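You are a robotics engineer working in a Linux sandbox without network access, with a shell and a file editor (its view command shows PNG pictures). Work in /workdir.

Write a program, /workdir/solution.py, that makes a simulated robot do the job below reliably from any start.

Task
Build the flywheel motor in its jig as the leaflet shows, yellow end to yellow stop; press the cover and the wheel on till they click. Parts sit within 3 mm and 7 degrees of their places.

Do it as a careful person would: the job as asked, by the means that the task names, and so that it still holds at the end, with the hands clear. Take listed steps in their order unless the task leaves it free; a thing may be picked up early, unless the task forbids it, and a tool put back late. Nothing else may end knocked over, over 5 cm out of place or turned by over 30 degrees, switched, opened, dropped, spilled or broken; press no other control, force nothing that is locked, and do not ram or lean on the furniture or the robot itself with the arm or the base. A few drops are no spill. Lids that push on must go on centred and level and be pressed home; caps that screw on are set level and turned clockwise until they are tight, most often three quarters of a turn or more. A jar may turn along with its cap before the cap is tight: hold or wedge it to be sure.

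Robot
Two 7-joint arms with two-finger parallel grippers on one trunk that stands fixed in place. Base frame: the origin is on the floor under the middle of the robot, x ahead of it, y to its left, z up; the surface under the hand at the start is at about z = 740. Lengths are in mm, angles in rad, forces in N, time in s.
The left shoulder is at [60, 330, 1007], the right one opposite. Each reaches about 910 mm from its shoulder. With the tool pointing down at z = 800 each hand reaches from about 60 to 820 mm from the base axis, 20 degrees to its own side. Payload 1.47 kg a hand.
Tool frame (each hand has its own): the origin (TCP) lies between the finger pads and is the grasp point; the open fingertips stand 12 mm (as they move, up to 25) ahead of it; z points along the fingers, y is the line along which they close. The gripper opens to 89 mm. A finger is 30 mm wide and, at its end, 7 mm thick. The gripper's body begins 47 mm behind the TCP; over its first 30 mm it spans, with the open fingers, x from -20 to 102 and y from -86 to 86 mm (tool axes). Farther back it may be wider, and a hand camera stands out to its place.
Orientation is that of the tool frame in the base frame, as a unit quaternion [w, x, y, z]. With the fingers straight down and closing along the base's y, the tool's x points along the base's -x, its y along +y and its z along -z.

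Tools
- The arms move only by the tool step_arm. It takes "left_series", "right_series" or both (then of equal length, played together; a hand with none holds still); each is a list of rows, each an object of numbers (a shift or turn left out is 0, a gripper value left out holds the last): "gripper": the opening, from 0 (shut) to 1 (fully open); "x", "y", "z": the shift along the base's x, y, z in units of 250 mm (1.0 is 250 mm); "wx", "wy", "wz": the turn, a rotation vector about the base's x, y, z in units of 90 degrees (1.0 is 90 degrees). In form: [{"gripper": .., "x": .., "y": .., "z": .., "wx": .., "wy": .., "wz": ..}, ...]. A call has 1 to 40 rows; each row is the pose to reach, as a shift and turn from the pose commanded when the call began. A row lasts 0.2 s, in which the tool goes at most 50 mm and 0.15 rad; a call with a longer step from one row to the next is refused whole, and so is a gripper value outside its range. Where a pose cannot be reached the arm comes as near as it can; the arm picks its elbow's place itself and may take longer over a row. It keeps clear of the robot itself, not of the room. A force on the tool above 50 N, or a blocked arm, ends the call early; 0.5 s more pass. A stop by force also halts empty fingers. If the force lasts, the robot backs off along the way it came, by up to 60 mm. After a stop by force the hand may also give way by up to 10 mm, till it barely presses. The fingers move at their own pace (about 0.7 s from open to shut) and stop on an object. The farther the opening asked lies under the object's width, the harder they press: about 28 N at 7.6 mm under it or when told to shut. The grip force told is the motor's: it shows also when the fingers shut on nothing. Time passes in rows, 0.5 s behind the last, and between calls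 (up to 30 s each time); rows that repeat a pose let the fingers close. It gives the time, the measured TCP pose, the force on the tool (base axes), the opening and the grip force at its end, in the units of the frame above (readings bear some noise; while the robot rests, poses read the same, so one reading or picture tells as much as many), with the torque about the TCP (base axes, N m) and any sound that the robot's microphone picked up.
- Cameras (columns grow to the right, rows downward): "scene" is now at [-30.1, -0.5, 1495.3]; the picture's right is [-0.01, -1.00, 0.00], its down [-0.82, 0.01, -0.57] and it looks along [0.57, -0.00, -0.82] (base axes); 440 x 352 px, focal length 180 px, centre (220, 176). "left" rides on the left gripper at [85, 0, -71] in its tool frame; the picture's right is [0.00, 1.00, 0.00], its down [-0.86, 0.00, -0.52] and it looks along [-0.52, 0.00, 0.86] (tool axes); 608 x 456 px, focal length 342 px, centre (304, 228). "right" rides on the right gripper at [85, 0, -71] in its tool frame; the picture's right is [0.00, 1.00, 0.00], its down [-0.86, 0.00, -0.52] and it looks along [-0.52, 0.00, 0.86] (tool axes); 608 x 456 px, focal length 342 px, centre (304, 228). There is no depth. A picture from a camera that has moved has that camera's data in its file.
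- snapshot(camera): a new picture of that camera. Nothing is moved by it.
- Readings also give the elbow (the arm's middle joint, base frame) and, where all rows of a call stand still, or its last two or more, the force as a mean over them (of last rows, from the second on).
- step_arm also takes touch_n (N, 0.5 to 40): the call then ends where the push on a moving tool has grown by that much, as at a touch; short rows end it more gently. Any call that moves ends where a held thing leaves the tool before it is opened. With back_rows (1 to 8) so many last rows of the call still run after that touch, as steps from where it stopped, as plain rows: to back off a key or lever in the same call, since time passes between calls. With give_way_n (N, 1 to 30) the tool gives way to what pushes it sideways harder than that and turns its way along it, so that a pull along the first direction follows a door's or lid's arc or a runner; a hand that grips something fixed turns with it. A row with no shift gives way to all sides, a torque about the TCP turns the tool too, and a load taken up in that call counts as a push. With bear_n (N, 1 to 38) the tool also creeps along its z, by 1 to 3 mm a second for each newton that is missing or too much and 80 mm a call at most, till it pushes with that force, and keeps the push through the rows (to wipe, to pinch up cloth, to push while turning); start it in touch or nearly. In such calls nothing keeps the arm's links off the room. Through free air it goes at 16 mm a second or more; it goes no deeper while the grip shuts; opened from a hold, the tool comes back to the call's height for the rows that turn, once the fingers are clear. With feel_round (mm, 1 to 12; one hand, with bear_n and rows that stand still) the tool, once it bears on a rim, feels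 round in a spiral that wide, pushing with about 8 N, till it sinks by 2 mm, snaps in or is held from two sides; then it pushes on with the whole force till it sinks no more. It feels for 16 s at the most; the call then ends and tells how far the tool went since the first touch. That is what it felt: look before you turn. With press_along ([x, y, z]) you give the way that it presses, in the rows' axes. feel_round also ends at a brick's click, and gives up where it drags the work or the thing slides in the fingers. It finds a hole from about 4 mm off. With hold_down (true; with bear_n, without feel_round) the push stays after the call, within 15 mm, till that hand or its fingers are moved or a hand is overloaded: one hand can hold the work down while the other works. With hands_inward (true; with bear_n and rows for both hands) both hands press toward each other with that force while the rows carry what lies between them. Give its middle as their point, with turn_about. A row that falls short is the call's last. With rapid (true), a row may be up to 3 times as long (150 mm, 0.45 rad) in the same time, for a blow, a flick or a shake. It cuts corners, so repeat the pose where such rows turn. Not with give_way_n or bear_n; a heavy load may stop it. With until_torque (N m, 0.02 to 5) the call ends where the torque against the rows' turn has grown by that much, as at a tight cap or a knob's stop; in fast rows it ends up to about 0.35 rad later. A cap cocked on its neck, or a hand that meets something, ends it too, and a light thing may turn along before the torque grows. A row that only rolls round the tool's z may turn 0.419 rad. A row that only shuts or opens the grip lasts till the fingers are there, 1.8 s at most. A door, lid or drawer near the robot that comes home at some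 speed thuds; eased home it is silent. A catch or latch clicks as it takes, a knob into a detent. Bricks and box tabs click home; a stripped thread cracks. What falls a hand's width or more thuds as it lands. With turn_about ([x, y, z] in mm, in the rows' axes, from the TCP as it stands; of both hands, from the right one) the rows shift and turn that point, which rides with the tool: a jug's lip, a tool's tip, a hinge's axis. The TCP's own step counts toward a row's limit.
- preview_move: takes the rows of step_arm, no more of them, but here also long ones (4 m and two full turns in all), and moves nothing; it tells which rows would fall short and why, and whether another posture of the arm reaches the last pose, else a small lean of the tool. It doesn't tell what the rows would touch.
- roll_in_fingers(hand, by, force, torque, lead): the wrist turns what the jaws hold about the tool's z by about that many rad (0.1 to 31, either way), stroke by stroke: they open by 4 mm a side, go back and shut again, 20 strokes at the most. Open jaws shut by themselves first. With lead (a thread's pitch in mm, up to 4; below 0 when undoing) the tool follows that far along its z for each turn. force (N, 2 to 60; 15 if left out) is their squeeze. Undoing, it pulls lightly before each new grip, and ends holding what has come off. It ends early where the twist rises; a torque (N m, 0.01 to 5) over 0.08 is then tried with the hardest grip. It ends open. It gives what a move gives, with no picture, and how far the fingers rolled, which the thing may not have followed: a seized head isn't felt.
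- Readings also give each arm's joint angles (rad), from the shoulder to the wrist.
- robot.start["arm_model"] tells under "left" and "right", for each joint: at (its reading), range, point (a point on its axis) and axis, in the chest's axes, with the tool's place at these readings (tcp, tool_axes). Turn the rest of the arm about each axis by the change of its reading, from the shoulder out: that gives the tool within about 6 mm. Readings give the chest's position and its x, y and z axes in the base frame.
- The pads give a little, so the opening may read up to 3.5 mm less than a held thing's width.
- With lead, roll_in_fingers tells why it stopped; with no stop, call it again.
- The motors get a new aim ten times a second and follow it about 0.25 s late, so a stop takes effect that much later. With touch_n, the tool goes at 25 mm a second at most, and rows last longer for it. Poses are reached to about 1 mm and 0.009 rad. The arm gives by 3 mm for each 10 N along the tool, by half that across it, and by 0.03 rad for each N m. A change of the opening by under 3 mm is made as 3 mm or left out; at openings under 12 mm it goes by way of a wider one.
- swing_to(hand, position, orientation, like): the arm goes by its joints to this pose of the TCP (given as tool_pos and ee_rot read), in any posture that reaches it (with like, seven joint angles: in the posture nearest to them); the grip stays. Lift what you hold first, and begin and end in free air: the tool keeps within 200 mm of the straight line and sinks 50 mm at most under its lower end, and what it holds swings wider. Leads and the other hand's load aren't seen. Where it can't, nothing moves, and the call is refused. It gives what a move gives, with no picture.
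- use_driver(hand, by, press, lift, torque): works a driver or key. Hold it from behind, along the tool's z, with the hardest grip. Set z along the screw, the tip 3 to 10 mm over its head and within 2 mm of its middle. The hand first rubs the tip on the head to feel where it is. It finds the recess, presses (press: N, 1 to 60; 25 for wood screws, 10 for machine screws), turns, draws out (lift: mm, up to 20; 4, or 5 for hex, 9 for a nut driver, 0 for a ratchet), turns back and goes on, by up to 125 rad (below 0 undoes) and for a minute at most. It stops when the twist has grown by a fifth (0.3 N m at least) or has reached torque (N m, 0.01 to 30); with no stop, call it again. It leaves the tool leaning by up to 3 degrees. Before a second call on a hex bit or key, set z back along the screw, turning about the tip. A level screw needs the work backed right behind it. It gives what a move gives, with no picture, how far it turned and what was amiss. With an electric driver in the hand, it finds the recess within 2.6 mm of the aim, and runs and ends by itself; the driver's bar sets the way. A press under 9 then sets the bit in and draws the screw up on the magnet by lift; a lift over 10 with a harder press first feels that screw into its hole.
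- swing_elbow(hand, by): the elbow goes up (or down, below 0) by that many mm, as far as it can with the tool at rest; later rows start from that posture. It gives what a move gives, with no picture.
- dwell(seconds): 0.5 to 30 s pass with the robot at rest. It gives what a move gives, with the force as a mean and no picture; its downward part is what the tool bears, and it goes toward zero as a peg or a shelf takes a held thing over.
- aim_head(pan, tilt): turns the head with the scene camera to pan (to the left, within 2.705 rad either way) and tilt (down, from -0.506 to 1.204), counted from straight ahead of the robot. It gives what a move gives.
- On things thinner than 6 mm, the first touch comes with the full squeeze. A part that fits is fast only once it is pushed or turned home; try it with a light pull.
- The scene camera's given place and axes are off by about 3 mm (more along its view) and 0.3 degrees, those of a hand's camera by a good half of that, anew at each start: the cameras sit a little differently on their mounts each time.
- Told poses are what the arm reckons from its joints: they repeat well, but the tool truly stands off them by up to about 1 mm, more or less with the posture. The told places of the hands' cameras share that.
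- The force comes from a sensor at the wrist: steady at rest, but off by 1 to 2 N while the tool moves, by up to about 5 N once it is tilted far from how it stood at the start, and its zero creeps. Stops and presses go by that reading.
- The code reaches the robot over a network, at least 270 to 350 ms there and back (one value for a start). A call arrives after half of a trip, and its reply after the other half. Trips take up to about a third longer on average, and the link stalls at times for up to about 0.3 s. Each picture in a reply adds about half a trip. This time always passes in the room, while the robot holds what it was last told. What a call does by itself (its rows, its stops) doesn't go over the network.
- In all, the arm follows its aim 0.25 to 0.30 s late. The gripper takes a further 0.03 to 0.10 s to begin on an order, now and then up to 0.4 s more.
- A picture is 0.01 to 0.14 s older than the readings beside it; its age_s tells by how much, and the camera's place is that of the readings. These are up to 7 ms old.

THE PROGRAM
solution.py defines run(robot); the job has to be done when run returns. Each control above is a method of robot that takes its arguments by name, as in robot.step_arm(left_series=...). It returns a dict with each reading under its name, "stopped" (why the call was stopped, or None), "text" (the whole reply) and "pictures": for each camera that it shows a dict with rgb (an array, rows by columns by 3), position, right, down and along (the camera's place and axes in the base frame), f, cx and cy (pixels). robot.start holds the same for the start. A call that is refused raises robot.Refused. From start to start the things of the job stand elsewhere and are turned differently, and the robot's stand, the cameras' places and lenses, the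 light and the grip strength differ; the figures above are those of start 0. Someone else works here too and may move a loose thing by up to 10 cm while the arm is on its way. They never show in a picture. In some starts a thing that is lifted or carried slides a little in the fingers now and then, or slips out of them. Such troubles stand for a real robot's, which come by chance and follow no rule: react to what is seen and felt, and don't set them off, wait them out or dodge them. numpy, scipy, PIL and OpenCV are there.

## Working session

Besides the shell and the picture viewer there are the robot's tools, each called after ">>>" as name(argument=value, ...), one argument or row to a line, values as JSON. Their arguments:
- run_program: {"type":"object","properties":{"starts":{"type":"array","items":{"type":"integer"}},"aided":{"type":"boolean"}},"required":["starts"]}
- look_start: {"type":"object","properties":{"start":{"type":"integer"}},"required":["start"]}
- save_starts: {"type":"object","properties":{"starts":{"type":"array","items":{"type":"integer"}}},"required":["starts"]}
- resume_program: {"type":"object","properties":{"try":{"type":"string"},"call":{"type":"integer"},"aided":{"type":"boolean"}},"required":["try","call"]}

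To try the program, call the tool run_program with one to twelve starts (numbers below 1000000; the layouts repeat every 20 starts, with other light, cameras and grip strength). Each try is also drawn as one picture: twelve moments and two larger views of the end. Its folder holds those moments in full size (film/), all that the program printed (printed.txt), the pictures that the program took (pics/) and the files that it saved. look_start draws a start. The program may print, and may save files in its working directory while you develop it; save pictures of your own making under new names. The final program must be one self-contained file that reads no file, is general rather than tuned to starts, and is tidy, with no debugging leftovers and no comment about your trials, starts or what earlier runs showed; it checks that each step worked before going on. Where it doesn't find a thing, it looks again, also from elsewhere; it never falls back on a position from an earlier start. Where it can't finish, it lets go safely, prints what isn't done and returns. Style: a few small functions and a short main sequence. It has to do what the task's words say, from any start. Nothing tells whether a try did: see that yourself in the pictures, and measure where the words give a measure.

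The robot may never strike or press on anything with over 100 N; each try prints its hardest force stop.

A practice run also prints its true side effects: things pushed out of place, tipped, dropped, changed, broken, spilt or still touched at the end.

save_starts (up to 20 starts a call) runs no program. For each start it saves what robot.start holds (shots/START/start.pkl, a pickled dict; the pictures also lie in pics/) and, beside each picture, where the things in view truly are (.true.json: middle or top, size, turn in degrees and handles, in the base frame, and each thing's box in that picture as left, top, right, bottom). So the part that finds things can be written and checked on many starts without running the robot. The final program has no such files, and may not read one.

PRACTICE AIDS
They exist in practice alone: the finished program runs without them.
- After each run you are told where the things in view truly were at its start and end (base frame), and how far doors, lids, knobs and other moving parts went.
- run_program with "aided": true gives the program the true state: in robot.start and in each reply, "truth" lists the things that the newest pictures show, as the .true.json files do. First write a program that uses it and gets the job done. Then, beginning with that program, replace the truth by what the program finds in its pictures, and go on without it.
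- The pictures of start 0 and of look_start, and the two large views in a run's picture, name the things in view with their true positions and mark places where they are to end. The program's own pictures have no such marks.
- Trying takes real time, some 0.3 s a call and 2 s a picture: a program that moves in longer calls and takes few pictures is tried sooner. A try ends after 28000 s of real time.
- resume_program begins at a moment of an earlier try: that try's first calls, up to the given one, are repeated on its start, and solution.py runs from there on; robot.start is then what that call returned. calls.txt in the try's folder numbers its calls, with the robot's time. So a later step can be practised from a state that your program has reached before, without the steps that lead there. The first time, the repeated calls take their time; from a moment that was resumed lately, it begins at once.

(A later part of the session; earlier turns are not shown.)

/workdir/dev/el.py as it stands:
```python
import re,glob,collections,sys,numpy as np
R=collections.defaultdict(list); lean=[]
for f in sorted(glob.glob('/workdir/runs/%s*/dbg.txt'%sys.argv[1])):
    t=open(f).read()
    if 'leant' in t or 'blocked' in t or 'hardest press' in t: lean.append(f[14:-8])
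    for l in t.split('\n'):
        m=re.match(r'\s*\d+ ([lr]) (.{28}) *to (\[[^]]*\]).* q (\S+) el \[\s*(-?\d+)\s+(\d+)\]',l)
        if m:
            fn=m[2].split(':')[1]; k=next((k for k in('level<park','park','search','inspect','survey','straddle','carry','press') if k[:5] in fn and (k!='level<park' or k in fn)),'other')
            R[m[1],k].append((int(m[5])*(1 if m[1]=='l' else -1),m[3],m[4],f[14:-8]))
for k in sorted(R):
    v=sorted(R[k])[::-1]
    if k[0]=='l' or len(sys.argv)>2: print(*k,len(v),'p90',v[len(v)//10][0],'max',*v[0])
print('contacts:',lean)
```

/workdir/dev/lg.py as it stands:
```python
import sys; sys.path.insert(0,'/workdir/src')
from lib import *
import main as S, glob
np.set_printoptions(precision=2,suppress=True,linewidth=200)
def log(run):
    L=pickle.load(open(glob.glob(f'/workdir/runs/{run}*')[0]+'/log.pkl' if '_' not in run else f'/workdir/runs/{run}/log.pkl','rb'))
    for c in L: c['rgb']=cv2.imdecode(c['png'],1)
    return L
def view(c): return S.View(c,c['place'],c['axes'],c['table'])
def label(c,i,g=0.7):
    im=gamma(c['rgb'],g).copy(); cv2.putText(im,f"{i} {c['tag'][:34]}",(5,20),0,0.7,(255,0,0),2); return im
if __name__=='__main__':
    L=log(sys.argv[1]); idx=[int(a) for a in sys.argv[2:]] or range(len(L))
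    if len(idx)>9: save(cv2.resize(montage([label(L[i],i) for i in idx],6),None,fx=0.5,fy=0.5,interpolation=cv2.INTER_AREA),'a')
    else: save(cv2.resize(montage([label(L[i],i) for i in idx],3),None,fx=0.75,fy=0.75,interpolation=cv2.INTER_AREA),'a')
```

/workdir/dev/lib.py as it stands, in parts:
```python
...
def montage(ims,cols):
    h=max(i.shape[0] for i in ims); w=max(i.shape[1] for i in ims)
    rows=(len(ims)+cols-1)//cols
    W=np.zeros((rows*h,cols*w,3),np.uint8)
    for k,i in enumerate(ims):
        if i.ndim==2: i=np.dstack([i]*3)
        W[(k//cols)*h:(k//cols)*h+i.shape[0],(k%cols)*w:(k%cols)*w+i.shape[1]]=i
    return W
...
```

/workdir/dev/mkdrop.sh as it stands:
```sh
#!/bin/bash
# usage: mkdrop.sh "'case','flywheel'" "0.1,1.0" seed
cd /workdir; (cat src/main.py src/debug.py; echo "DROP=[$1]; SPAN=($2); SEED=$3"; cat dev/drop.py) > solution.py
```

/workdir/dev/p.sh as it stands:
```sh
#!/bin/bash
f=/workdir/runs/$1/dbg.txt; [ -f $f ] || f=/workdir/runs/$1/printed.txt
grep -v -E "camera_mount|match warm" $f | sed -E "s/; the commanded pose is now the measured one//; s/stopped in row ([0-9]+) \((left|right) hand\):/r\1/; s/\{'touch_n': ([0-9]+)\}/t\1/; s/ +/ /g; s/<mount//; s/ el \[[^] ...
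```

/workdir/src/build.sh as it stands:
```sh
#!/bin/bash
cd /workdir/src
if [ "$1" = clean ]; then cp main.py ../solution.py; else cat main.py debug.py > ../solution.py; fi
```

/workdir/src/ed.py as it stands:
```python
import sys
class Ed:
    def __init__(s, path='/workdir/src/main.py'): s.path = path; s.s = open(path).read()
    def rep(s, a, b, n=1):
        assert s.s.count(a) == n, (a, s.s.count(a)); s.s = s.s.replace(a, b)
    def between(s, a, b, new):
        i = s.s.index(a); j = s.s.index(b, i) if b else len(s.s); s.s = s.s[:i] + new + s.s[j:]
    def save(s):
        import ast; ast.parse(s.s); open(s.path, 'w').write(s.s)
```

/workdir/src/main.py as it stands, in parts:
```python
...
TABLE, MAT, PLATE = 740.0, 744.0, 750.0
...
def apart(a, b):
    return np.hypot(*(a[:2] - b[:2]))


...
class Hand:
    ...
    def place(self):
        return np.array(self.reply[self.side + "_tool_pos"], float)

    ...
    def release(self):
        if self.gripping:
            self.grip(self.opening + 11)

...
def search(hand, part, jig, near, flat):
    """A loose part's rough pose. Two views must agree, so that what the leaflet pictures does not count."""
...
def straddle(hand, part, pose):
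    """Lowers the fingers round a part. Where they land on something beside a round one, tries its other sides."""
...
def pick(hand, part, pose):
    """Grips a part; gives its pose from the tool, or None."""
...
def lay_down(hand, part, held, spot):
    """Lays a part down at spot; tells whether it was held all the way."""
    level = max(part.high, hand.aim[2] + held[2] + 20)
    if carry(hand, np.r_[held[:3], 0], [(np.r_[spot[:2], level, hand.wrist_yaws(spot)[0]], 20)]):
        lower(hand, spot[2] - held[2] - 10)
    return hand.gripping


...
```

```bash
cd /workdir; for s in 640 651; do echo == $s; dev/p.sh 051_start$s | awk '/forced/{f=1} f' | grep -v toppled | cut -c1-170 | head -32; done
```

```text
== 640
 409 l cover:carry<insert<insert to [550.5 8.1 844.9] yaw 270.1 err [-0.7 40.2 -0.3] F [-0.5, -0.7, 0.4] op 0.0/23 STOP the held thing left the tool (forced) 
 insert cover False
 lay_down cover False
 417 l cover:travel<inspect<locate to [549.8 48.3 850. ] yaw 40.1 err [ 0.4 -0.1 0.2] F [-0.7, -0.7, 0.6] op 88.7/0 
 look 43 cover:inspect<locate TRUE [550 77 776] foot 740 yaw -90 tilt 22
 420 l cover:inspect<locate to [550. 48.3 850.1] yaw 90.1 err [ 0.2 -0.1 0.3] F [-0.6, -0.7, 0.3] op 88.7/0 
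 look 44 cover:inspect<locate TRUE [550 77 776] foot 740 yaw -90 tilt 22
 measure cover [546.43 114.97 736.71 176.84]
 426 l cover:travel<inspect<locate to [546.4 115. 850. ] yaw 46.8 err [0.3 0.5 0.2] F [-0.7, -1.3, 0.7] op 88.7/0 
 428 l cover:travel<inspect<locate to [546.4 115. 806.7] yaw 46.8 err [0.3 0.2 0.6] F [-0.8, -0.7, 1.9] op 88.7/1 
 look 45 cover:inspect<locate TRUE [551 77 776] foot 740 yaw -90 tilt 22
 431 l cover:inspect<locate to [546.5 115.1 806.9] yaw -3.2 err [ 0.2 0. -0.1] F [-0.7, -0.7, 0.4] op 88.7/0 
 look 46 cover:inspect<locate TRUE [546 75 774] foot 743 yaw -94 tilt 16
 measure cover [537.89 118.14 743.37 166.52]
 441 l cover:straddle<pick to [537.9 118.1 806.9] yaw 166.5 err [ 0.4 0.1 -0.1] F [-0.7, -0.7, 0.7] op 60.8/0 
 445 l cover:level<straddle<pick to [537.9 118.1 778.7] yaw 166.5 err [-0.2 -0.4 -0.1] F [-0.8, -0.6, 0.6] op 60.8/0 t5 
 446 l cover:grip<pick to [537.9 118.1 778.7] yaw 166.5 err [-0.2 -0.5 -0. ] F [-0.7, -0.6, 0.5] op 0.0/22 {'lean': np.float64(0.0)} 
 pick cover None
 448 l cover:level<travel<inspect to [537.9 118.1 850. ] yaw 166.5 err [ 0. 0.4 -0.2] F [-0.6, -0.6, 0.5] op 0.0/23 
 451 l cover:travel<inspect<locate to [537.7 117.6 850. ] yaw 116.5 err [-0.3 0.4 0.2] F [-0.5, -0.9, 0.6] op 88.7/0 
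 look 47 cover:inspect<locate TRUE [567 72 775] foot 743 yaw -103 tilt 16
 454 l cover:inspect<locate to [537.6 117.8 850.1] yaw 166.5 err [-0.2 -0.3 0.3] F [-0.7, -0.8, 0.6] op 88.7/0 
 look 48 cover:inspect<locate TRUE [567 72 775] foot 743 yaw -103 tilt 16
 measure cover [559.95 83.19 732.91 72.61]
 463 l cover:travel<inspect<locate to [559.9 83.2 850. ] yaw 22.6 err [ 0.3 0. -0.4] F [-0.5, -0.6, 0.4] op 88.7/0 
 464 l cover:travel<inspect<locate to [559.9 83.2 802.9] yaw 22.6 err [ 2.8 -3.7 7.6] F [-0.2, -2.8, 10.1] op 89.9/3 
 466 l cover:level<travel<inspect to [562.7 79.5 850. ] yaw 22.6 err [-2.5 4. -7.7] F [-0.7, -1.2, 0.2] op 88.7/0 
 468 l cover:travel<inspect<locate to [559.9 83.2 850. ] yaw 22.6 err [ 0.4 -0.3 -0.1] F [-0.6, -0.9, 0.1] op 88.7/0 
 470 l cover:travel<inspect<locate to [559.9 83.2 802.9] yaw 22.6 err [ 3.3 -5.1 8.1] F [-0.2, -4.4, 10.7] op 89.9/2 
RESULT cover FAILED the left arm was stopped on its way
 471 l :level<park to [563.2 78.1 850. ] yaw 22.6 err [-3.1 4.7 -8.4] F [-0.3, -1.0, 0.1] op 88.7/0 
 474 l :park to [ 560 300 1130] yaw 45.0 err [-0.5 -0.1 0.1] F [-1.1, -0.6, 0.5] op 88.7/0 
== 651
 409 l cover:carry<insert<insert to [549.6 9.6 845.2] yaw 269.8 err [0.3 8.2 0. ] F [-0.1, 0.6, 0.1] op 0.0/22 STOP the held thing left the tool (forced) 
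 insert cover False
 lay_down cover False
 417 l cover:travel<inspect<locate to [549.9 17.8 850. ] yaw 39.8 err [-0.2 -0.1 -0.1] F [0.0, 0.7, 0.1] op 88.7/0 
 look 47 cover:inspect<locate TRUE [559 13 782] foot 759 yaw -88 tilt 20
 420 l cover:inspect<locate to [549.8 17.8 850. ] yaw 89.8 err [-0.3 0. 0.2] F [0.0, 0.4, -0.1] op 88.7/0 
 look 48 cover:inspect<locate TRUE [559 13 782] foot 759 yaw -88 tilt 20
 measure cover [560.05 58.24 727.8 75.55]
 427 l cover:travel<inspect<locate to [560.1 58.2 850. ] yaw 25.5 err [-0.6 0.1 0.2] F [0.1, 0.1, -0.3] op 88.7/0 
 429 l cover:travel<inspect<locate to [560.1 58.2 797.8] yaw 25.5 err [ 1.4 -3.5 6.3] F [0.2, -1.7, 8.0] op 90.1/2 
 431 l cover:level<travel<inspect to [561.5 54.7 850. ] yaw 25.5 err [-2.1 3.8 -5.9] F [0.0, 0.4, -0.1] op 88.7/0 
 432 l cover:travel<inspect<locate to [560.1 58.2 850. ] yaw 25.5 err [-0.2 -0. -0.9] F [0.2, 0.5, 0.0] op 88.7/0 
 434 l cover:travel<inspect<locate to [560.1 58.2 797.8] yaw 25.7 err [ 3.2 -3.1 4.8] F [1.2, -1.3, 6.7] op 89.1/1 
RESULT cover FAILED the left arm was stopped on its way
 436 l :level<park to [563.3 55.1 850. ] yaw 25.7 err [-3.1 3.1 -5.4] F [-0.1, 0.5, 0.0] op 88.7/0 
 439 l :park to [ 560 300 1130] yaw 45.0 err [-0.4 0. -0.3] F [0.0, 0.5, 0.2] op 88.7/0 
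 441 PARK left [ 419.7 300.3 1180.4] 44.8 [ 0.5 -0.3 -0.3 1.8 -0.1 1.7 -2.2] [ 22. 367. 1300.] None 
```

```bash
cd /workdir/dev; cat > t70.py <<'E'
from lg import *
ims=[]
for r,ids in ('051_start640',(43,44,45,46)),('051_start651',(47,48)):
    L=log(r); ims+=[label(L[i],i) for i in ids]
save(cv2.resize(montage(ims,3),None,fx=0.8,fy=0.8),'a')
E
python3 t70.py
```

```text
(no output)
```

View /workdir/view/a.png

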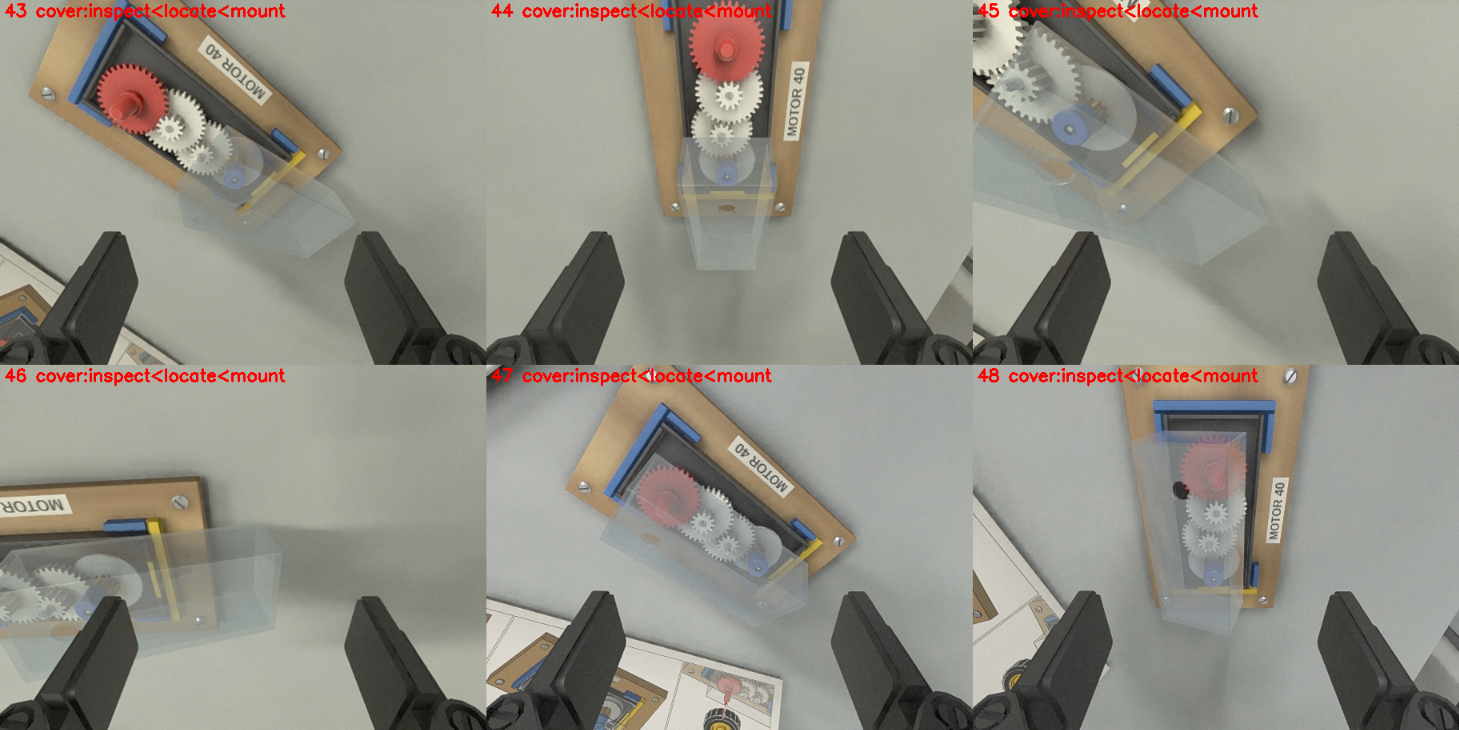

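```bash
cd /workdir/src; cp main.py main_v7.py; python3 - <<'E'
from ed import Ed
e=Ed()
e.rep('''    if score < (0.3 if part.kind == "cover" else 0.45):  # The clear cover shows weakly against the jig.
        return None
''','''    if score < 0.45:
        return None
''')
e.rep('def straddle(hand, part, pose):','def straddle(hand, part, pose, room):')
e.rep('yaw, part.width + 14)','yaw, part.width + room)')
e.rep('''def pick(hand, part, pose):
    """Grips a part; gives its pose from the tool, or None."""
    straddle(hand, part, pose)''','''def pick(hand, part, pose, room=14):
    """Grips a part; gives its pose from the tool, or None."""
    straddle(hand, part, pose, room)''')
e.rep('''    """Lays a part down at spot; tells whether it was held all the way."""
    level = max(part.high, hand.aim[2] + held[2] + 20)
''','''    """Lays a part down at spot; tells whether it was held all the way."""
    if held is None:
        return False
    level = max(part.high, hand.aim[2] + held[2] + 20)
''')
e.rep('''        laid = held is not None and not seated and lay_down(hand, part, held, spot)
''','''        laid = not seated and lay_down(hand, part, held, spot)
''')
e.rep('''        if seated:
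            return
        lost_at''','''        if seated:
            return
        if part.kind == "cover" and apart(hand.place, seat) < 75:  # It hardly shows on the jig, so it is felt for.
            laid = lay_down(hand, part, pick(hand, part, np.r_[hand.place[:2], PLATE + 4, hand.yaw], room=40), spot)
            hand.release()
        lost_at''')
e.save()
E
awk 'length>120' main.py; cd ..; dev/mkdrop.sh "'cover'" "8,80" 5
```

```text
(no output)
```

>>> run_program(
  starts=[624,629,631,633,640,642,645,647,651,656],
  aided=true,
)

```text
start 624: the program ran to its end; ended at 643 s after 295 calls; force stops 0; side effects: none; picture: runs/052_start624/film.png
truly, at the start (base frame, mm): motor case middle [594.0, 216.0, 755.0], turned -1.0 degrees; flywheel middle [672.0, -216.0, 751.0], turned -125.0 degrees; double gear middle [639.0, -266.0, 750.0], turned -85.0 degrees; double gear middle [615.0, -178.0, 750.0], turned -45.0 degrees; drive gear middle [602.0, -313.0, 757.0], turned -5.0 degrees; collar middle [583.0, -223.0, 750.0], turned -125.0 degrees; motor cover middle [475.0, 318.0, 756.0], turned -151.0 degrees; road wheel middle [549.0, -271.0, 751.0], turned -125.0 degrees; blue cub middle [569.0, -650.0, 762.0], turned -90.0 degrees; yellow cub middle [569.0, -700.0, 762.0], turned -76.0 degrees; cub tray middle [570.0, -700.0, 748.0], turned -90.0 degrees; header card middle [723.0, -690.0, 801.0], turned -90.0 degrees
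truly, at the end (base frame, mm): motor case middle [600.0, 9.0, 765.0], turned -90.0 degrees; double gear middle [604.0, 20.0, 767.0], turned -85.0 degrees; double gear middle [599.0, -3.0, 772.0], turned -56.0 degrees; drive gear middle [600.0, -25.0, 784.0], turned -8.0 degrees; motor cover middle [600.0, 9.0, 769.0], turned -90.0 degrees; road wheel middle [549.0, -271.0, 751.0], turned -125.0 degrees
Stopped: end of practice. Not mounted: cover, wheel

start 629: the program ran to its end; ended at 526 s after 243 calls; force stops 0; side effects: none; picture: runs/052_start629/film.png
truly, at the start (base frame, mm): motor case middle [598.0, 153.0, 755.0], turned 41.0 degrees; flywheel middle [524.0, -254.0, 751.0], turned -106.0 degrees; double gear middle [510.0, -312.0, 750.0], turned -66.0 degrees; double gear middle [459.0, -237.0, 750.0], turned -26.0 degrees; drive gear middle [490.0, -369.0, 757.0], turned 14.0 degrees; collar middle [442.0, -289.0, 750.0], turned -106.0 degrees; motor cover middle [427.0, 34.0, 756.0], turned 77.0 degrees; road wheel middle [427.0, -346.0, 751.0], turned -106.0 degrees; gear tray middle [476.0, -302.0, 748.0], turned -106.0 degrees; leaflet middle [855.0, -15.0, 873.0], turned -94.0 degrees
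truly, at the end (base frame, mm): motor case middle [550.0, -90.0, 765.0], turned -90.0 degrees; flywheel middle [550.0, -57.0, 761.0], turned -108.0 degrees; double gear middle [553.0, -79.0, 767.0], turned -67.0 degrees; double gear middle [549.0, -102.0, 772.0], turned -26.0 degrees; drive gear middle [550.0, -125.0, 784.0], turned 14.0 degrees; collar middle [550.0, -57.0, 775.0], turned -108.0 degrees; motor cover middle [550.0, -90.0, 769.0], turned -90.0 degrees; road wheel middle [427.0, -346.0, 751.0], turned -106.0 degrees; gear tray middle [476.0, -302.0, 748.0], turned -106.0 degrees
Stopped: end of practice. Not mounted: cover, wheel

start 631: the program ran to its end; ended at 490 s after 230 calls; force stops 0; side effects: none; picture: runs/052_start631/film.png
truly, at the start (base frame, mm): motor case middle [452.0, 329.0, 755.0], turned 6.0 degrees; flywheel middle [555.0, -182.0, 751.0], turned -112.0 degrees; double gear middle [534.0, -238.0, 750.0], turned -72.0 degrees; double gear middle [492.0, -157.0, 750.0], turned -32.0 degrees; drive gear middle [509.0, -292.0, 757.0], turned 8.0 degrees; collar middle [470.0, -208.0, 750.0], turned -112.0 degrees; motor cover middle [430.0, 165.0, 756.0], turned 156.0 degrees; road wheel middle [448.0, -263.0, 751.0], turned -112.0 degrees; gear tray middle [502.0, -224.0, 748.0], turned -112.0 degrees; leaflet middle [808.0, 10.0, 873.0], turned -74.0 degrees
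truly, at the end (base frame, mm): motor case middle [550.0, 10.0, 765.0], turned -90.0 degrees; drive gear middle [550.0, -25.0, 784.0], turned 7.0 degrees; motor cover middle [550.0, 10.0, 769.0], turned -90.0 degrees; road wheel middle [448.0, -263.0, 751.0], turned -112.0 degrees; gear tray middle [502.0, -224.0, 748.0], turned -112.0 degrees
Stopped: end of practice. Not mounted: cover, wheel

start 633: the program ran to its end; ended at 743 s after 331 calls; force stops 0; side effects: none; picture: runs/052_start633/film.png
truly, at the start (base frame, mm): motor case middle [411.0, 84.0, 755.0], turned -129.0 degrees; flywheel middle [596.0, -161.0, 751.0], turned -106.0 degrees; double gear middle [582.0, -219.0, 750.0], turned -66.0 degrees; double gear middle [530.0, -144.0, 750.0], turned -26.0 degrees; drive gear middle [563.0, -276.0, 757.0], turned 14.0 degrees; collar middle [514.0, -197.0, 750.0], turned -106.0 degrees; motor cover middle [589.0, 315.0, 756.0], turned 57.0 degrees; road wheel middle [499.0, -254.0, 751.0], turned -106.0 degrees; gear tray middle [548.0, -210.0, 748.0], turned -106.0 degrees
truly, at the end (base frame, mm): motor case middle [550.0, 60.0, 765.0], turned -90.0 degrees; drive gear middle [550.0, 25.0, 784.0], turned 14.0 degrees; motor cover middle [550.0, 60.0, 769.0], turned -90.0 degrees; road wheel middle [499.0, -254.0, 751.0], turned -106.0 degrees
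Stopped: end of practice. Not mounted: cover, wheel

start 640: the program ran to its end; ended at 521 s after 245 calls; force stops 0; side effects: none; picture: runs/052_start640/film.png
truly, at the start (base frame, mm): motor case middle [421.0, -2.0, 755.0], turned -55.0 degrees; flywheel middle [491.0, -183.0, 751.0], turned -59.0 degrees; double gear middle [525.0, -233.0, 750.0], turned -19.0 degrees; double gear middle [435.0, -220.0, 750.0], turned 21.0 degrees; drive gear middle [553.0, -286.0, 757.0], turned 61.0 degrees; motor cover middle [534.0, 201.0, 756.0], turned 123.0 degrees; road wheel middle [494.0, -317.0, 751.0], turned -59.0 degrees; gear tray middle [495.0, -251.0, 748.0], turned -59.0 degrees; leaflet middle [854.0, -26.0, 873.0], turned -108.0 degrees; header card middle [673.0, -690.0, 801.0], turned -90.0 degrees
truly, at the end (base frame, mm): motor case middle [551.0, 9.0, 765.0], turned -90.0 degrees; drive gear middle [550.0, -25.0, 784.0], turned 61.0 degrees; motor cover middle [551.0, 9.0, 769.0], turned -90.0 degrees; road wheel middle [494.0, -317.0, 751.0], turned -59.0 degrees; gear tray middle [495.0, -251.0, 748.0], turned -59.0 degrees
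Stopped: end of practice. Not mounted: cover, wheel

start 642: the program ran to its end; ended at 539 s after 238 calls; force stops 0; side effects: none; picture: runs/052_start642/film.png
truly, at the start (base frame, mm): motor case middle [579.0, 129.0, 755.0], turned 26.0 degrees; flywheel middle [440.0, -279.0, 751.0], turned -71.0 degrees; double gear middle [461.0, -335.0, 750.0], turned -31.0 degrees; double gear middle [376.0, -303.0, 750.0], turned 9.0 degrees; drive gear middle [477.0, -393.0, 757.0], turned 49.0 degrees; collar middle [393.0, -355.0, 750.0], turned -71.0 degrees; motor cover middle [400.0, 77.0, 756.0], turned -21.0 degrees; road wheel middle [413.0, -411.0, 751.0], turned -71.0 degrees; gear tray middle [428.0, -346.0, 748.0], turned -71.0 degrees
truly, at the end (base frame, mm): motor case middle [500.0, -90.0, 765.0], turned -90.0 degrees; flywheel middle [500.0, -57.0, 761.0], turned -68.0 degrees; double gear middle [498.0, -102.0, 772.0], turned -31.0 degrees; double gear middle [503.0, -79.0, 767.0], turned 19.0 degrees; drive gear middle [500.0, -125.0, 784.0], turned 49.0 degrees; motor cover middle [500.0, -90.0, 769.0], turned -90.0 degrees; road wheel middle [413.0, -411.0, 751.0], turned -71.0 degrees; gear tray middle [428.0, -346.0, 748.0], turned -71.0 degrees
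Stopped: end of practice. Not mounted: cover, wheel

start 645: the program ran to its end; ended at 1200 s after 525 calls; force stops 0; side effects: none; picture: runs/052_start645/film.png
truly, at the start (base frame, mm): motor case middle [584.0, 415.0, 755.0], turned -34.0 degrees; flywheel middle [598.0, -63.0, 751.0], turned -95.0 degrees; double gear middle [594.0, -123.0, 750.0], turned -55.0 degrees; double gear middle [530.0, -59.0, 750.0], turned -15.0 degrees; drive gear middle [586.0, -183.0, 757.0], turned 25.0 degrees; collar middle [524.0, -114.0, 750.0], turned -95.0 degrees; motor cover middle [429.0, 248.0, 756.0], turned 143.0 degrees; road wheel middle [519.0, -173.0, 751.0], turned -95.0 degrees; gear tray middle [559.0, -120.0, 748.0], turned -95.0 degrees
truly, at the end (base frame, mm): motor case middle [550.0, 110.0, 765.0], turned -90.0 degrees; drive gear middle [550.0, 75.0, 784.0], turned -53.0 degrees; motor cover middle [433.0, 247.0, 756.0], turned -36.0 degrees; road wheel middle [519.0, -173.0, 751.0], turned -95.0 degrees
Stopped: end of practice. Not mounted: cover, wheel

start 647: the program ran to its end; ended at 522 s after 236 calls; force stops 0; side effects: none; picture: runs/052_start647/film.png
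truly, at the start (base frame, mm): motor case middle [572.0, 229.0, 755.0], turned 103.0 degrees; flywheel middle [555.0, -205.0, 751.0], turned -98.0 degrees; double gear middle [549.0, -264.0, 750.0], turned -58.0 degrees; double gear middle [487.0, -197.0, 750.0], turned -18.0 degrees; drive gear middle [538.0, -323.0, 757.0], turned 22.0 degrees; collar middle [479.0, -252.0, 750.0], turned -98.0 degrees; motor cover middle [359.0, 198.0, 756.0], turned 109.0 degrees; road wheel middle [472.0, -310.0, 751.0], turned -98.0 degrees; gear tray middle [514.0, -259.0, 748.0], turned -98.0 degrees; leaflet middle [773.0, 11.0, 873.0], turned -99.0 degrees
truly, at the end (base frame, mm): motor case middle [501.0, 9.0, 765.0], turned -90.0 degrees; motor cover middle [501.0, 9.0, 769.0], turned -90.0 degrees; road wheel middle [472.0, -310.0, 751.0], turned -98.0 degrees; gear tray middle [514.0, -259.0, 748.0], turned -98.0 degrees
Stopped: end of practice. Not mounted: cover, wheel

start 651: the program ran to its end; ended at 619 s after 295 calls; force stops 0; side effects: none; picture: runs/052_start651/film.png
truly, at the start (base frame, mm): motor case middle [452.0, 329.0, 755.0], turned 6.0 degrees; flywheel middle [555.0, -182.0, 751.0], turned -112.0 degrees; double gear middle [534.0, -238.0, 750.0], turned -72.0 degrees; double gear middle [492.0, -157.0, 750.0], turned -32.0 degrees; drive gear middle [509.0, -292.0, 757.0], turned 8.0 degrees; collar middle [470.0, -208.0, 750.0], turned -112.0 degrees; motor cover middle [430.0, 165.0, 756.0], turned 156.0 degrees; road wheel middle [448.0, -263.0, 751.0], turned -112.0 degrees; gear tray middle [502.0, -224.0, 748.0], turned -112.0 degrees; leaflet middle [808.0, 10.0, 873.0], turned -74.0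 degrees
truly, at the end (base frame, mm): motor case middle [550.0, 10.0, 765.0], turned -90.0 degrees; drive gear middle [550.0, -25.0, 784.0], turned 5.0 degrees; motor cover middle [550.0, 10.0, 769.0], turned -90.0 degrees; road wheel middle [448.0, -263.0, 751.0], turned -113.0 degrees; gear tray middle [502.0, -224.0, 748.0], turned -113.0 degrees
Stopped: end of practice. Not mounted: cover, wheel

start 656: the program ran to its end; ended at 540 s after 248 calls; force stops 0; side effects: none; picture: runs/052_start656/film.png
truly, at the start (base frame, mm): motor case middle [608.0, 138.0, 755.0], turned 104.0 degrees; flywheel middle [569.0, -271.0, 751.0], turned -97.0 degrees; double gear middle [563.0, -331.0, 750.0], turned -57.0 degrees; double gear middle [501.0, -264.0, 750.0], turned -17.0 degrees; drive gear middle [553.0, -390.0, 757.0], turned 23.0 degrees; collar middle [493.0, -318.0, 750.0], turned -97.0 degrees; motor cover middle [457.0, 219.0, 756.0], turned 75.0 degrees; road wheel middle [487.0, -377.0, 751.0], turned -97.0 degrees; gear tray middle [529.0, -326.0, 748.0], turned -97.0 degrees
truly, at the end (base frame, mm): motor case middle [550.0, -40.0, 765.0], turned -90.0 degrees; flywheel middle [551.0, -7.0, 761.0], turned -98.0 degrees; double gear middle [549.0, -53.0, 772.0], turned -61.0 degrees; double gear middle [554.0, -29.0, 767.0], turned -18.0 degrees; drive gear middle [550.0, -75.0, 784.0], turned 22.0 degrees; motor cover middle [550.0, -40.0, 769.0], turned -90.0 degrees; road wheel middle [487.0, -377.0, 751.0], turned -97.0 degrees; gear tray middle [529.0, -326.0, 748.0], turned -97.0 degrees
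Stopped: end of practice. Not mounted: cover, wheel
```

```bash
cd /workdir; python3 dev/dr.py 052
```

```text
case ok | 624 REAL S #8 [602 211 755]f740t0 I740 . P+ insT
flywheel ok | 624 REAL #16 [674 -217 751]f744t0 I745 I744 . P+ LT S #23 [672 -216 751]f744t0 I744 . P+ insT
cover ok | 624 forced pressF . P+ LT S #57 [487 325 756]f740t0 I740 . P+ insT pressT
cover ok | 629 forced pressF . P+ LT S #45 [434 64 756]f740t0 I740 . P+ insT pressT
cover ok | 631 forced . P+ LT S #43 [406 175 756]f740t0 I740 . P+ insT pressT
case ok | 633 REAL #8 [441 84 755]f740t0 I740 I740 . P+ LT S #16 [411 84 755]f740t0 I740 . P+ insT
flywheel ok | 633 REAL #24 [470 76 747]f740t0 I740 I740 . P+ LT S #31 [597 -161 751]f744t0 I743 . P+ insT
cover ok | 633 forced . P+ LT S #69 [601 334 756]f740t0 I740 . P+ insT pressT
cover ok | 640 forced . P+ LT S #51 [516 230 756]f740t0 I740 . P+ insT pressT
cover ok | 642 forced . P+ LT S #43 [367 91 756]f740t0 I740 . P+ insT pressT
cover FAILED the cover did not go | 645 forced . P- LF #43 [649 180 756]f740t180 I- S I740 . P+ LT S #67 [430 247 756]f740t180 I740 . P+ insF LT S #79 [431 248 756]f740t180 I740 . P+ insF LT S #91 [431 247 756]f740t180 I740 . P+ insF LT S #103 [432 247 756]f740t180 I740 . P+ insF LT S #115 [433 246 756]f740t180 I740 . P+ insF LT S #127 [433 247 756]f740t180 I740 . P+ insF LT
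cover ok | 647 forced . P+ LT S #45 [353 215 756]f740t0 I740 . P+ insT pressT
flywheel ok | 651 REAL #18 [549 43 761]f754t0 I755 I755
cover ok | 651 forced . P+ LT S #53 [409 174 756]f740t0 I740 . P+ insF LF #55 [451 166 756]f740t0 I740 I740 . P+ LT S #61 [410 173 756]f740t0 I740 . P+ insT pressT
cover ok | 656 forced . P+ LT S #49 [464 246 756]f740t0 I740 . P+ insT pressT
```

```bash
cd /workdir/src; python3 - <<'E'
from ed import Ed
e=Ed()
e.rep('''        if part.kind == "cover" and apart(hand.place, seat) < 75:  # It hardly shows on the jig, so it is felt for.
            laid = lay_down(hand, part, pick(hand, part, np.r_[hand.place[:2], PLATE + 4, hand.yaw], room=40), spot)
            hand.release()
''','''        if part.kind == "cover" and not laid and apart(hand.place, seat) < 75:
            laid = take_back(hand, part, spot)
''')
e.rep('''def stand_up(''','''def take_back(hand, part, spot):
    """Feels for the clear cover under the hand, as it hardly shows against the jig, and lays it down at spot."""
    held = pick(hand, part, np.r_[hand.place[:2], PLATE + 4, hand.yaw], room=40)
    laid = lay_down(hand, part, held, spot)
    hand.release()
    return laid


def stand_up(''')
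e.save()
E
awk 'length>120' main.py; ./build.sh; cat > ../dev/ok.py <<'E'
import sys,glob,re
for run in sys.argv[1:]:
  for d in sorted(glob.glob('/workdir/runs/'+run+'_*')):
    t=open(d+'/dbg.txt').read()
    ev=[re.search(r'[lr] ([a-z ]+):',l)[1] for l in t.split('\n') if 'left the tool' in l]
    print(d.split('/')[-1],'slips',ev,'misses',re.findall(r'(?:pick|measure) ([a-z ]+) None',t),'top',re.findall(r'toppled ([a-z ]+) True',t),'done' if 'press wheel True' in t else 'NOT DONE')
E
python3 ../dev/ok.py 049
```

```text
049_start600 slips [] misses [] top [] done
049_start601 slips [] misses [] top [] done
049_start603 slips ['collar', 'cover'] misses [] top [] done
049_start605 slips [] misses [] top [] done
049_start606 slips [] misses [] top [] done
049_start608 slips [] misses [] top [] done
049_start610 slips [] misses ['collar'] top [] done
049_start612 slips [] misses [] top [] done
049_start614 slips ['case', 'case'] misses [] top [] done
049_start617 slips [] misses [] top [] done
049_start618 slips ['drive gear'] misses [] top [] done
049_start619 slips [] misses ['second gear', 'second gear'] top [] done
```

>>> run_program(
  starts=[702,704,707,709,711,713,715,716,720,723,734,738],
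  aided=true,
)

```text
start 702: the program ran to its end; ended at 828 s after 361 calls; force stops 0; side effects: none; picture: runs/053_start702/film.png
truly, at the start (base frame, mm): motor case middle [579.0, 129.0, 755.0], turned 26.0 degrees; flywheel middle [440.0, -279.0, 751.0], turned -71.0 degrees; double gear middle [461.0, -335.0, 750.0], turned -31.0 degrees; double gear middle [376.0, -302.0, 750.0], turned 9.0 degrees; drive gear middle [477.0, -393.0, 757.0], turned 49.0 degrees; collar middle [393.0, -355.0, 750.0], turned -71.0 degrees; motor cover middle [400.0, 78.0, 756.0], turned -21.0 degrees; road wheel middle [413.0, -411.0, 751.0], turned -71.0 degrees; gear tray middle [428.0, -346.0, 748.0], turned -71.0 degrees
truly, at the end (base frame, mm): motor case middle [500.0, -90.0, 765.0], turned -90.0 degrees; double gear middle [503.0, -78.0, 767.0], turned -30.0 degrees; double gear middle [499.0, -101.0, 772.0], turned 9.0 degrees; motor cover middle [500.0, -90.0, 769.0], turned -90.0 degrees; road wheel middle [501.0, -124.0, 794.0], turned -71.0 degrees; gear tray middle [428.0, -346.0, 748.0], turned -71.0 degrees

start 704: the program ran to its end; ended at 593 s after 277 calls; force stops 0; side effects: none; picture: runs/053_start704/film.png
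truly, at the start (base frame, mm): motor case middle [594.0, 216.0, 755.0], turned -1.0 degrees; flywheel middle [672.0, -216.0, 751.0], turned -125.0 degrees; double gear middle [639.0, -266.0, 750.0], turned -85.0 degrees; double gear middle [615.0, -178.0, 750.0], turned -45.0 degrees; drive gear middle [602.0, -313.0, 757.0], turned -5.0 degrees; collar middle [583.0, -223.0, 750.0], turned -125.0 degrees; motor cover middle [475.0, 318.0, 756.0], turned -151.0 degrees; road wheel middle [549.0, -271.0, 751.0], turned -125.0 degrees; gear tray middle [610.0, -246.0, 748.0], turned -125.0 degrees
truly, at the end (base frame, mm): motor case middle [601.0, 10.0, 765.0], turned -90.0 degrees; double gear middle [604.0, 21.0, 767.0], turned -69.0 degrees; double gear middle [599.0, -1.0, 772.0], turned -59.0 degrees; drive gear middle [601.0, -24.0, 784.0], turned -6.0 degrees; motor cover middle [601.0, 10.0, 769.0], turned -90.0 degrees; road wheel middle [601.0, -24.0, 794.0], turned -125.0 degrees

start 707: the program ran to its end; ended at 525 s after 250 calls; force stops 0; side effects: none; picture: runs/053_start707/film.png
truly, at the start (base frame, mm): motor case middle [572.0, 229.0, 755.0], turned 103.0 degrees; flywheel middle [555.0, -205.0, 751.0], turned -98.0 degrees; double gear middle [549.0, -264.0, 750.0], turned -58.0 degrees; double gear middle [487.0, -197.0, 750.0], turned -18.0 degrees; drive gear middle [538.0, -323.0, 757.0], turned 22.0 degrees; collar middle [479.0, -252.0, 750.0], turned -98.0 degrees; motor cover middle [359.0, 198.0, 756.0], turned 109.0 degrees; road wheel middle [472.0, -310.0, 751.0], turned -98.0 degrees; gear tray middle [514.0, -259.0, 748.0], turned -98.0 degrees
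truly, at the end (base frame, mm): motor case middle [500.0, 10.0, 765.0], turned -90.0 degrees; motor cover middle [500.0, 10.0, 769.0], turned -90.0 degrees; road wheel middle [501.0, -24.0, 794.0], turned -98.0 degrees; gear tray middle [514.0, -259.0, 748.0], turned -98.0 degrees

start 709: the program ran to its end; ended at 522 s after 234 calls; force stops 0; side effects: none; picture: runs/053_start709/film.png
truly, at the start (base frame, mm): motor case middle [598.0, 153.0, 755.0], turned 41.0 degrees; flywheel middle [524.0, -254.0, 751.0], turned -106.0 degrees; double gear middle [510.0, -312.0, 750.0], turned -66.0 degrees; double gear middle [459.0, -237.0, 750.0], turned -26.0 degrees; drive gear middle [490.0, -369.0, 757.0], turned 14.0 degrees; collar middle [442.0, -289.0, 750.0], turned -106.0 degrees; motor cover middle [427.0, 34.0, 756.0], turned 77.0 degrees; road wheel middle [427.0, -346.0, 751.0], turned -106.0 degrees; gear tray middle [476.0, -302.0, 748.0], turned -106.0 degrees
truly, at the end (base frame, mm): motor case middle [550.0, -90.0, 765.0], turned -90.0 degrees; flywheel middle [551.0, -56.0, 761.0], turned -108.0 degrees; double gear middle [549.0, -101.0, 772.0], turned -66.0 degrees; double gear middle [554.0, -79.0, 767.0], turned -26.0 degrees; collar middle [550.0, -56.0, 775.0], turned -108.0 degrees; motor cover middle [550.0, -90.0, 769.0], turned -90.0 degrees; road wheel middle [551.0, -124.0, 794.0], turned -104.0 degrees; gear tray middle [476.0, -302.0, 748.0], turned -106.0 degrees

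start 711: the program ran to its end; ended at 619 s after 291 calls; force stops 0; side effects: none; picture: runs/053_start711/film.png
truly, at the start (base frame, mm): motor case middle [452.0, 329.0, 755.0], turned 6.0 degrees; flywheel middle [555.0, -182.0, 751.0], turned -112.0 degrees; double gear middle [534.0, -238.0, 750.0], turned -72.0 degrees; double gear middle [492.0, -157.0, 750.0], turned -32.0 degrees; drive gear middle [509.0, -292.0, 757.0], turned 8.0 degrees; collar middle [470.0, -208.0, 750.0], turned -112.0 degrees; motor cover middle [430.0, 165.0, 756.0], turned 156.0 degrees; road wheel middle [448.0, -263.0, 751.0], turned -112.0 degrees; gear tray middle [502.0, -224.0, 748.0], turned -112.0 degrees
truly, at the end (base frame, mm): motor case middle [550.0, 10.0, 765.0], turned -90.0 degrees; motor cover middle [550.0, 10.0, 769.0], turned -90.0 degrees; road wheel middle [551.0, -24.0, 794.0], turned -112.0 degrees; gear tray middle [502.0, -224.0, 748.0], turned -113.0 degrees

start 713: the program ran to its end; ended at 547 s after 258 calls; force stops 0; side effects: none; picture: runs/053_start713/film.png
truly, at the start (base frame, mm): motor case middle [411.0, 84.0, 755.0], turned -129.0 degrees; flywheel middle [596.0, -161.0, 751.0], turned -106.0 degrees; double gear middle [582.0, -219.0, 750.0], turned -66.0 degrees; double gear middle [530.0, -144.0, 750.0], turned -26.0 degrees; drive gear middle [563.0, -276.0, 757.0], turned 14.0 degrees; collar middle [514.0, -197.0, 750.0], turned -106.0 degrees; motor cover middle [589.0, 315.0, 756.0], turned 57.0 degrees; road wheel middle [499.0, -254.0, 751.0], turned -106.0 degrees; gear tray middle [548.0, -210.0, 748.0], turned -106.0 degrees; blue cub middle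 [519.0, -600.0, 762.0], turned -90.0 degrees; header card middle [673.0, -640.0, 801.0], turned -90.0 degrees; leaflet middle [830.0, 99.0, 873.0], turned -89.0 degrees
truly, at the end (base frame, mm): motor case middle [551.0, 60.0, 765.0], turned -90.0 degrees; motor cover middle [551.0, 60.0, 769.0], turned -90.0 degrees; road wheel middle [550.0, 26.0, 794.0], turned -106.0 degrees

start 715: the program ran to its end; ended at 517 s after 242 calls; force stops 0; side effects: none; picture: runs/053_start715/film.png
truly, at the start (base frame, mm): motor case middle [527.0, 246.0, 755.0], turned -109.0 degrees; flywheel middle [541.0, -271.0, 751.0], turned -101.0 degrees; double gear middle [532.0, -330.0, 750.0], turned -61.0 degrees; double gear middle [474.0, -260.0, 750.0], turned -21.0 degrees; drive gear middle [518.0, -389.0, 757.0], turned 19.0 degrees; collar middle [463.0, -314.0, 750.0], turned -101.0 degrees; motor cover middle [499.0, 76.0, 756.0], turned 50.0 degrees; road wheel middle [453.0, -372.0, 751.0], turned -101.0 degrees; gear tray middle [497.0, -324.0, 748.0], turned -101.0 degrees; leaflet middle [804.0, -39.0, 873.0], turned -92.0 degrees
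truly, at the end (base frame, mm): motor case middle [550.0, -90.0, 765.0], turned -90.0 degrees; flywheel middle [550.0, -56.0, 761.0], turned -106.0 degrees; double gear middle [553.0, -79.0, 767.0], turned -62.0 degrees; double gear middle [549.0, -102.0, 772.0], turned -23.0 degrees; collar middle [550.0, -56.0, 775.0], turned -109.0 degrees; motor cover middle [550.0, -90.0, 769.0], turned -90.0 degrees; road wheel middle [551.0, -124.0, 794.0], turned -101.0 degrees; gear tray middle [497.0, -324.0, 748.0], turned -101.0 degrees

start 716: the program ran to its end; ended at 509 s after 239 calls; force stops 0; side effects: none; picture: runs/053_start716/film.png
truly, at the start (base frame, mm): motor case middle [608.0, 138.0, 755.0], turned 104.0 degrees; flywheel middle [569.0, -271.0, 751.0], turned -97.0 degrees; double gear middle [563.0, -331.0, 750.0], turned -57.0 degrees; double gear middle [501.0, -264.0, 750.0], turned -17.0 degrees; drive gear middle [553.0, -390.0, 757.0], turned 23.0 degrees; collar middle [493.0, -318.0, 750.0], turned -97.0 degrees; motor cover middle [457.0, 219.0, 756.0], turned 75.0 degrees; road wheel middle [487.0, -377.0, 751.0], turned -97.0 degrees; gear tray middle [529.0, -326.0, 748.0], turned -97.0 degrees
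truly, at the end (base frame, mm): motor case middle [550.0, -40.0, 765.0], turned -90.0 degrees; flywheel middle [551.0, -6.0, 761.0], turned -98.0 degrees; double gear middle [549.0, -51.0, 772.0], turned -58.0 degrees; double gear middle [554.0, -29.0, 767.0], turned -18.0 degrees; motor cover middle [550.0, -40.0, 769.0], turned -90.0 degrees; road wheel middle [550.0, -74.0, 794.0], turned -103.0 degrees; gear tray middle [529.0, -326.0, 748.0], turned -97.0 degrees

start 720: the program ran to its end; ended at 545 s after 254 calls; force stops 0; side effects: none; picture: runs/053_start720/film.png
truly, at the start (base frame, mm): motor case middle [421.0, -2.0, 755.0], turned -55.0 degrees; flywheel middle [491.0, -183.0, 751.0], turned -59.0 degrees; double gear middle [525.0, -233.0, 750.0], turned -19.0 degrees; double gear middle [435.0, -220.0, 750.0], turned 21.0 degrees; drive gear middle [553.0, -286.0, 757.0], turned 61.0 degrees; collar middle [462.0, -268.0, 750.0], turned -59.0 degrees; motor cover middle [534.0, 201.0, 756.0], turned 123.0 degrees; road wheel middle [494.0, -317.0, 751.0], turned -59.0 degrees; gear tray middle [495.0, -251.0, 748.0], turned -59.0 degrees
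truly, at the end (base frame, mm): motor case middle [550.0, 10.0, 765.0], turned -90.0 degrees; drive gear middle [551.0, -24.0, 784.0], turned 61.0 degrees; motor cover middle [550.0, 10.0, 769.0], turned -90.0 degrees; road wheel middle [551.0, -24.0, 794.0], turned -59.0 degrees; gear tray middle [495.0, -251.0, 748.0], turned -59.0 degrees

start 723: the program ran to its end; ended at 568 s after 258 calls; force stops 0; side effects: none; picture: runs/053_start723/film.png
truly, at the start (base frame, mm): motor case middle [540.0, 305.0, 755.0], turned 156.0 degrees; flywheel middle [606.0, -159.0, 751.0], turned -109.0 degrees; double gear middle [589.0, -217.0, 750.0], turned -69.0 degrees; double gear middle [541.0, -139.0, 750.0], turned -29.0 degrees; drive gear middle [567.0, -273.0, 757.0], turned 11.0 degrees; collar middle [523.0, -191.0, 750.0], turned -109.0 degrees; motor cover middle [513.0, 154.0, 756.0], turned 64.0 degrees; road wheel middle [505.0, -247.0, 751.0], turned -109.0 degrees; gear tray middle [556.0, -206.0, 748.0], turned -109.0 degrees
truly, at the end (base frame, mm): motor case middle [601.0, 10.0, 765.0], turned -90.0 degrees; flywheel middle [601.0, 44.0, 761.0], turned -110.0 degrees; double gear middle [603.0, 21.0, 767.0], turned -69.0 degrees; double gear middle [599.0, -1.0, 772.0], turned -26.0 degrees; drive gear middle [600.0, -24.0, 784.0], turned 12.0 degrees; motor cover middle [601.0, 10.0, 769.0], turned -90.0 degrees; road wheel middle [600.0, -24.0, 794.0], turned -108.0 degrees

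start 734: the program ran to its end; ended at 491 s after 234 calls; force stops 0; side effects: none; picture: runs/053_start734/film.png
truly, at the start (base frame, mm): motor case middle [673.0, 247.0, 755.0], turned 9.0 degrees; flywheel middle [675.0, -178.0, 751.0], turned -98.0 degrees; double gear middle [668.0, -237.0, 750.0], turned -58.0 degrees; double gear middle [607.0, -170.0, 750.0], turned -18.0 degrees; drive gear middle [657.0, -296.0, 757.0], turned 22.0 degrees; collar middle [598.0, -225.0, 750.0], turned -98.0 degrees; motor cover middle [479.0, 223.0, 756.0], turned -129.0 degrees; road wheel middle [591.0, -283.0, 751.0], turned -98.0 degrees; gear tray middle [634.0, -232.0, 748.0], turned -98.0 degrees
truly, at the end (base frame, mm): motor case middle [601.0, 10.0, 765.0], turned -90.0 degrees; double gear middle [599.0, -1.0, 772.0], turned -59.0 degrees; double gear middle [603.0, 21.0, 767.0], turned -19.0 degrees; drive gear middle [601.0, -24.0, 784.0], turned 22.0 degrees; motor cover middle [601.0, 10.0, 769.0], turned -90.0 degrees; road wheel middle [601.0, -24.0, 794.0], turned -98.0 degrees

start 738: the program ran to its end; ended at 525 s after 243 calls; force stops 0; side effects: none; picture: runs/053_start738/film.png
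truly, at the start (base frame, mm): motor case middle [466.0, 101.0, 755.0], turned -44.0 degrees; flywheel middle [641.0, -203.0, 751.0], turned -90.0 degrees; double gear middle [644.0, -263.0, 750.0], turned -50.0 degrees; double gear middle [573.0, -206.0, 750.0], turned -10.0 degrees; drive gear middle [641.0, -323.0, 757.0], turned 30.0 degrees; collar middle [573.0, -261.0, 750.0], turned -90.0 degrees; motor cover middle [582.0, 254.0, 756.0], turned -54.0 degrees; road wheel middle [574.0, -320.0, 751.0], turned -90.0 degrees; gear tray middle [609.0, -264.0, 748.0], turned -90.0 degrees
truly, at the end (base frame, mm): motor case middle [601.0, 10.0, 765.0], turned -90.0 degrees; double gear middle [599.0, -1.0, 772.0], turned -50.0 degrees; double gear middle [604.0, 21.0, 767.0], turned -23.0 degrees; drive gear middle [601.0, -24.0, 784.0], turned 31.0 degrees; motor cover middle [601.0, 10.0, 769.0], turned -90.0 degrees; road wheel middle [601.0, -24.0, 794.0], turned -90.0 degrees
```

```bash
cd /workdir; python3 dev/ok.py 053; python3 dev/el.py 053 r | tail -1
```

```text
053_start702 slips ['case', 'case', 'case', 'case'] misses [] top [] done
053_start704 slips ['collar'] misses [] top [] done
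053_start707 slips [] misses ['case'] top [] done
053_start709 slips [] misses [] top [] done
053_start711 slips ['first gear'] misses [] top [] done
053_start713 slips [] misses ['case'] top [] done
053_start715 slips [] misses [] top [] done
053_start716 slips [] misses [] top [] done
053_start720 slips [] misses ['case'] top [] done
053_start723 slips [] misses ['collar'] top [] done
053_start734 slips [] misses [] top [] done
053_start738 slips [] misses [] top [] done
contacts: []
```

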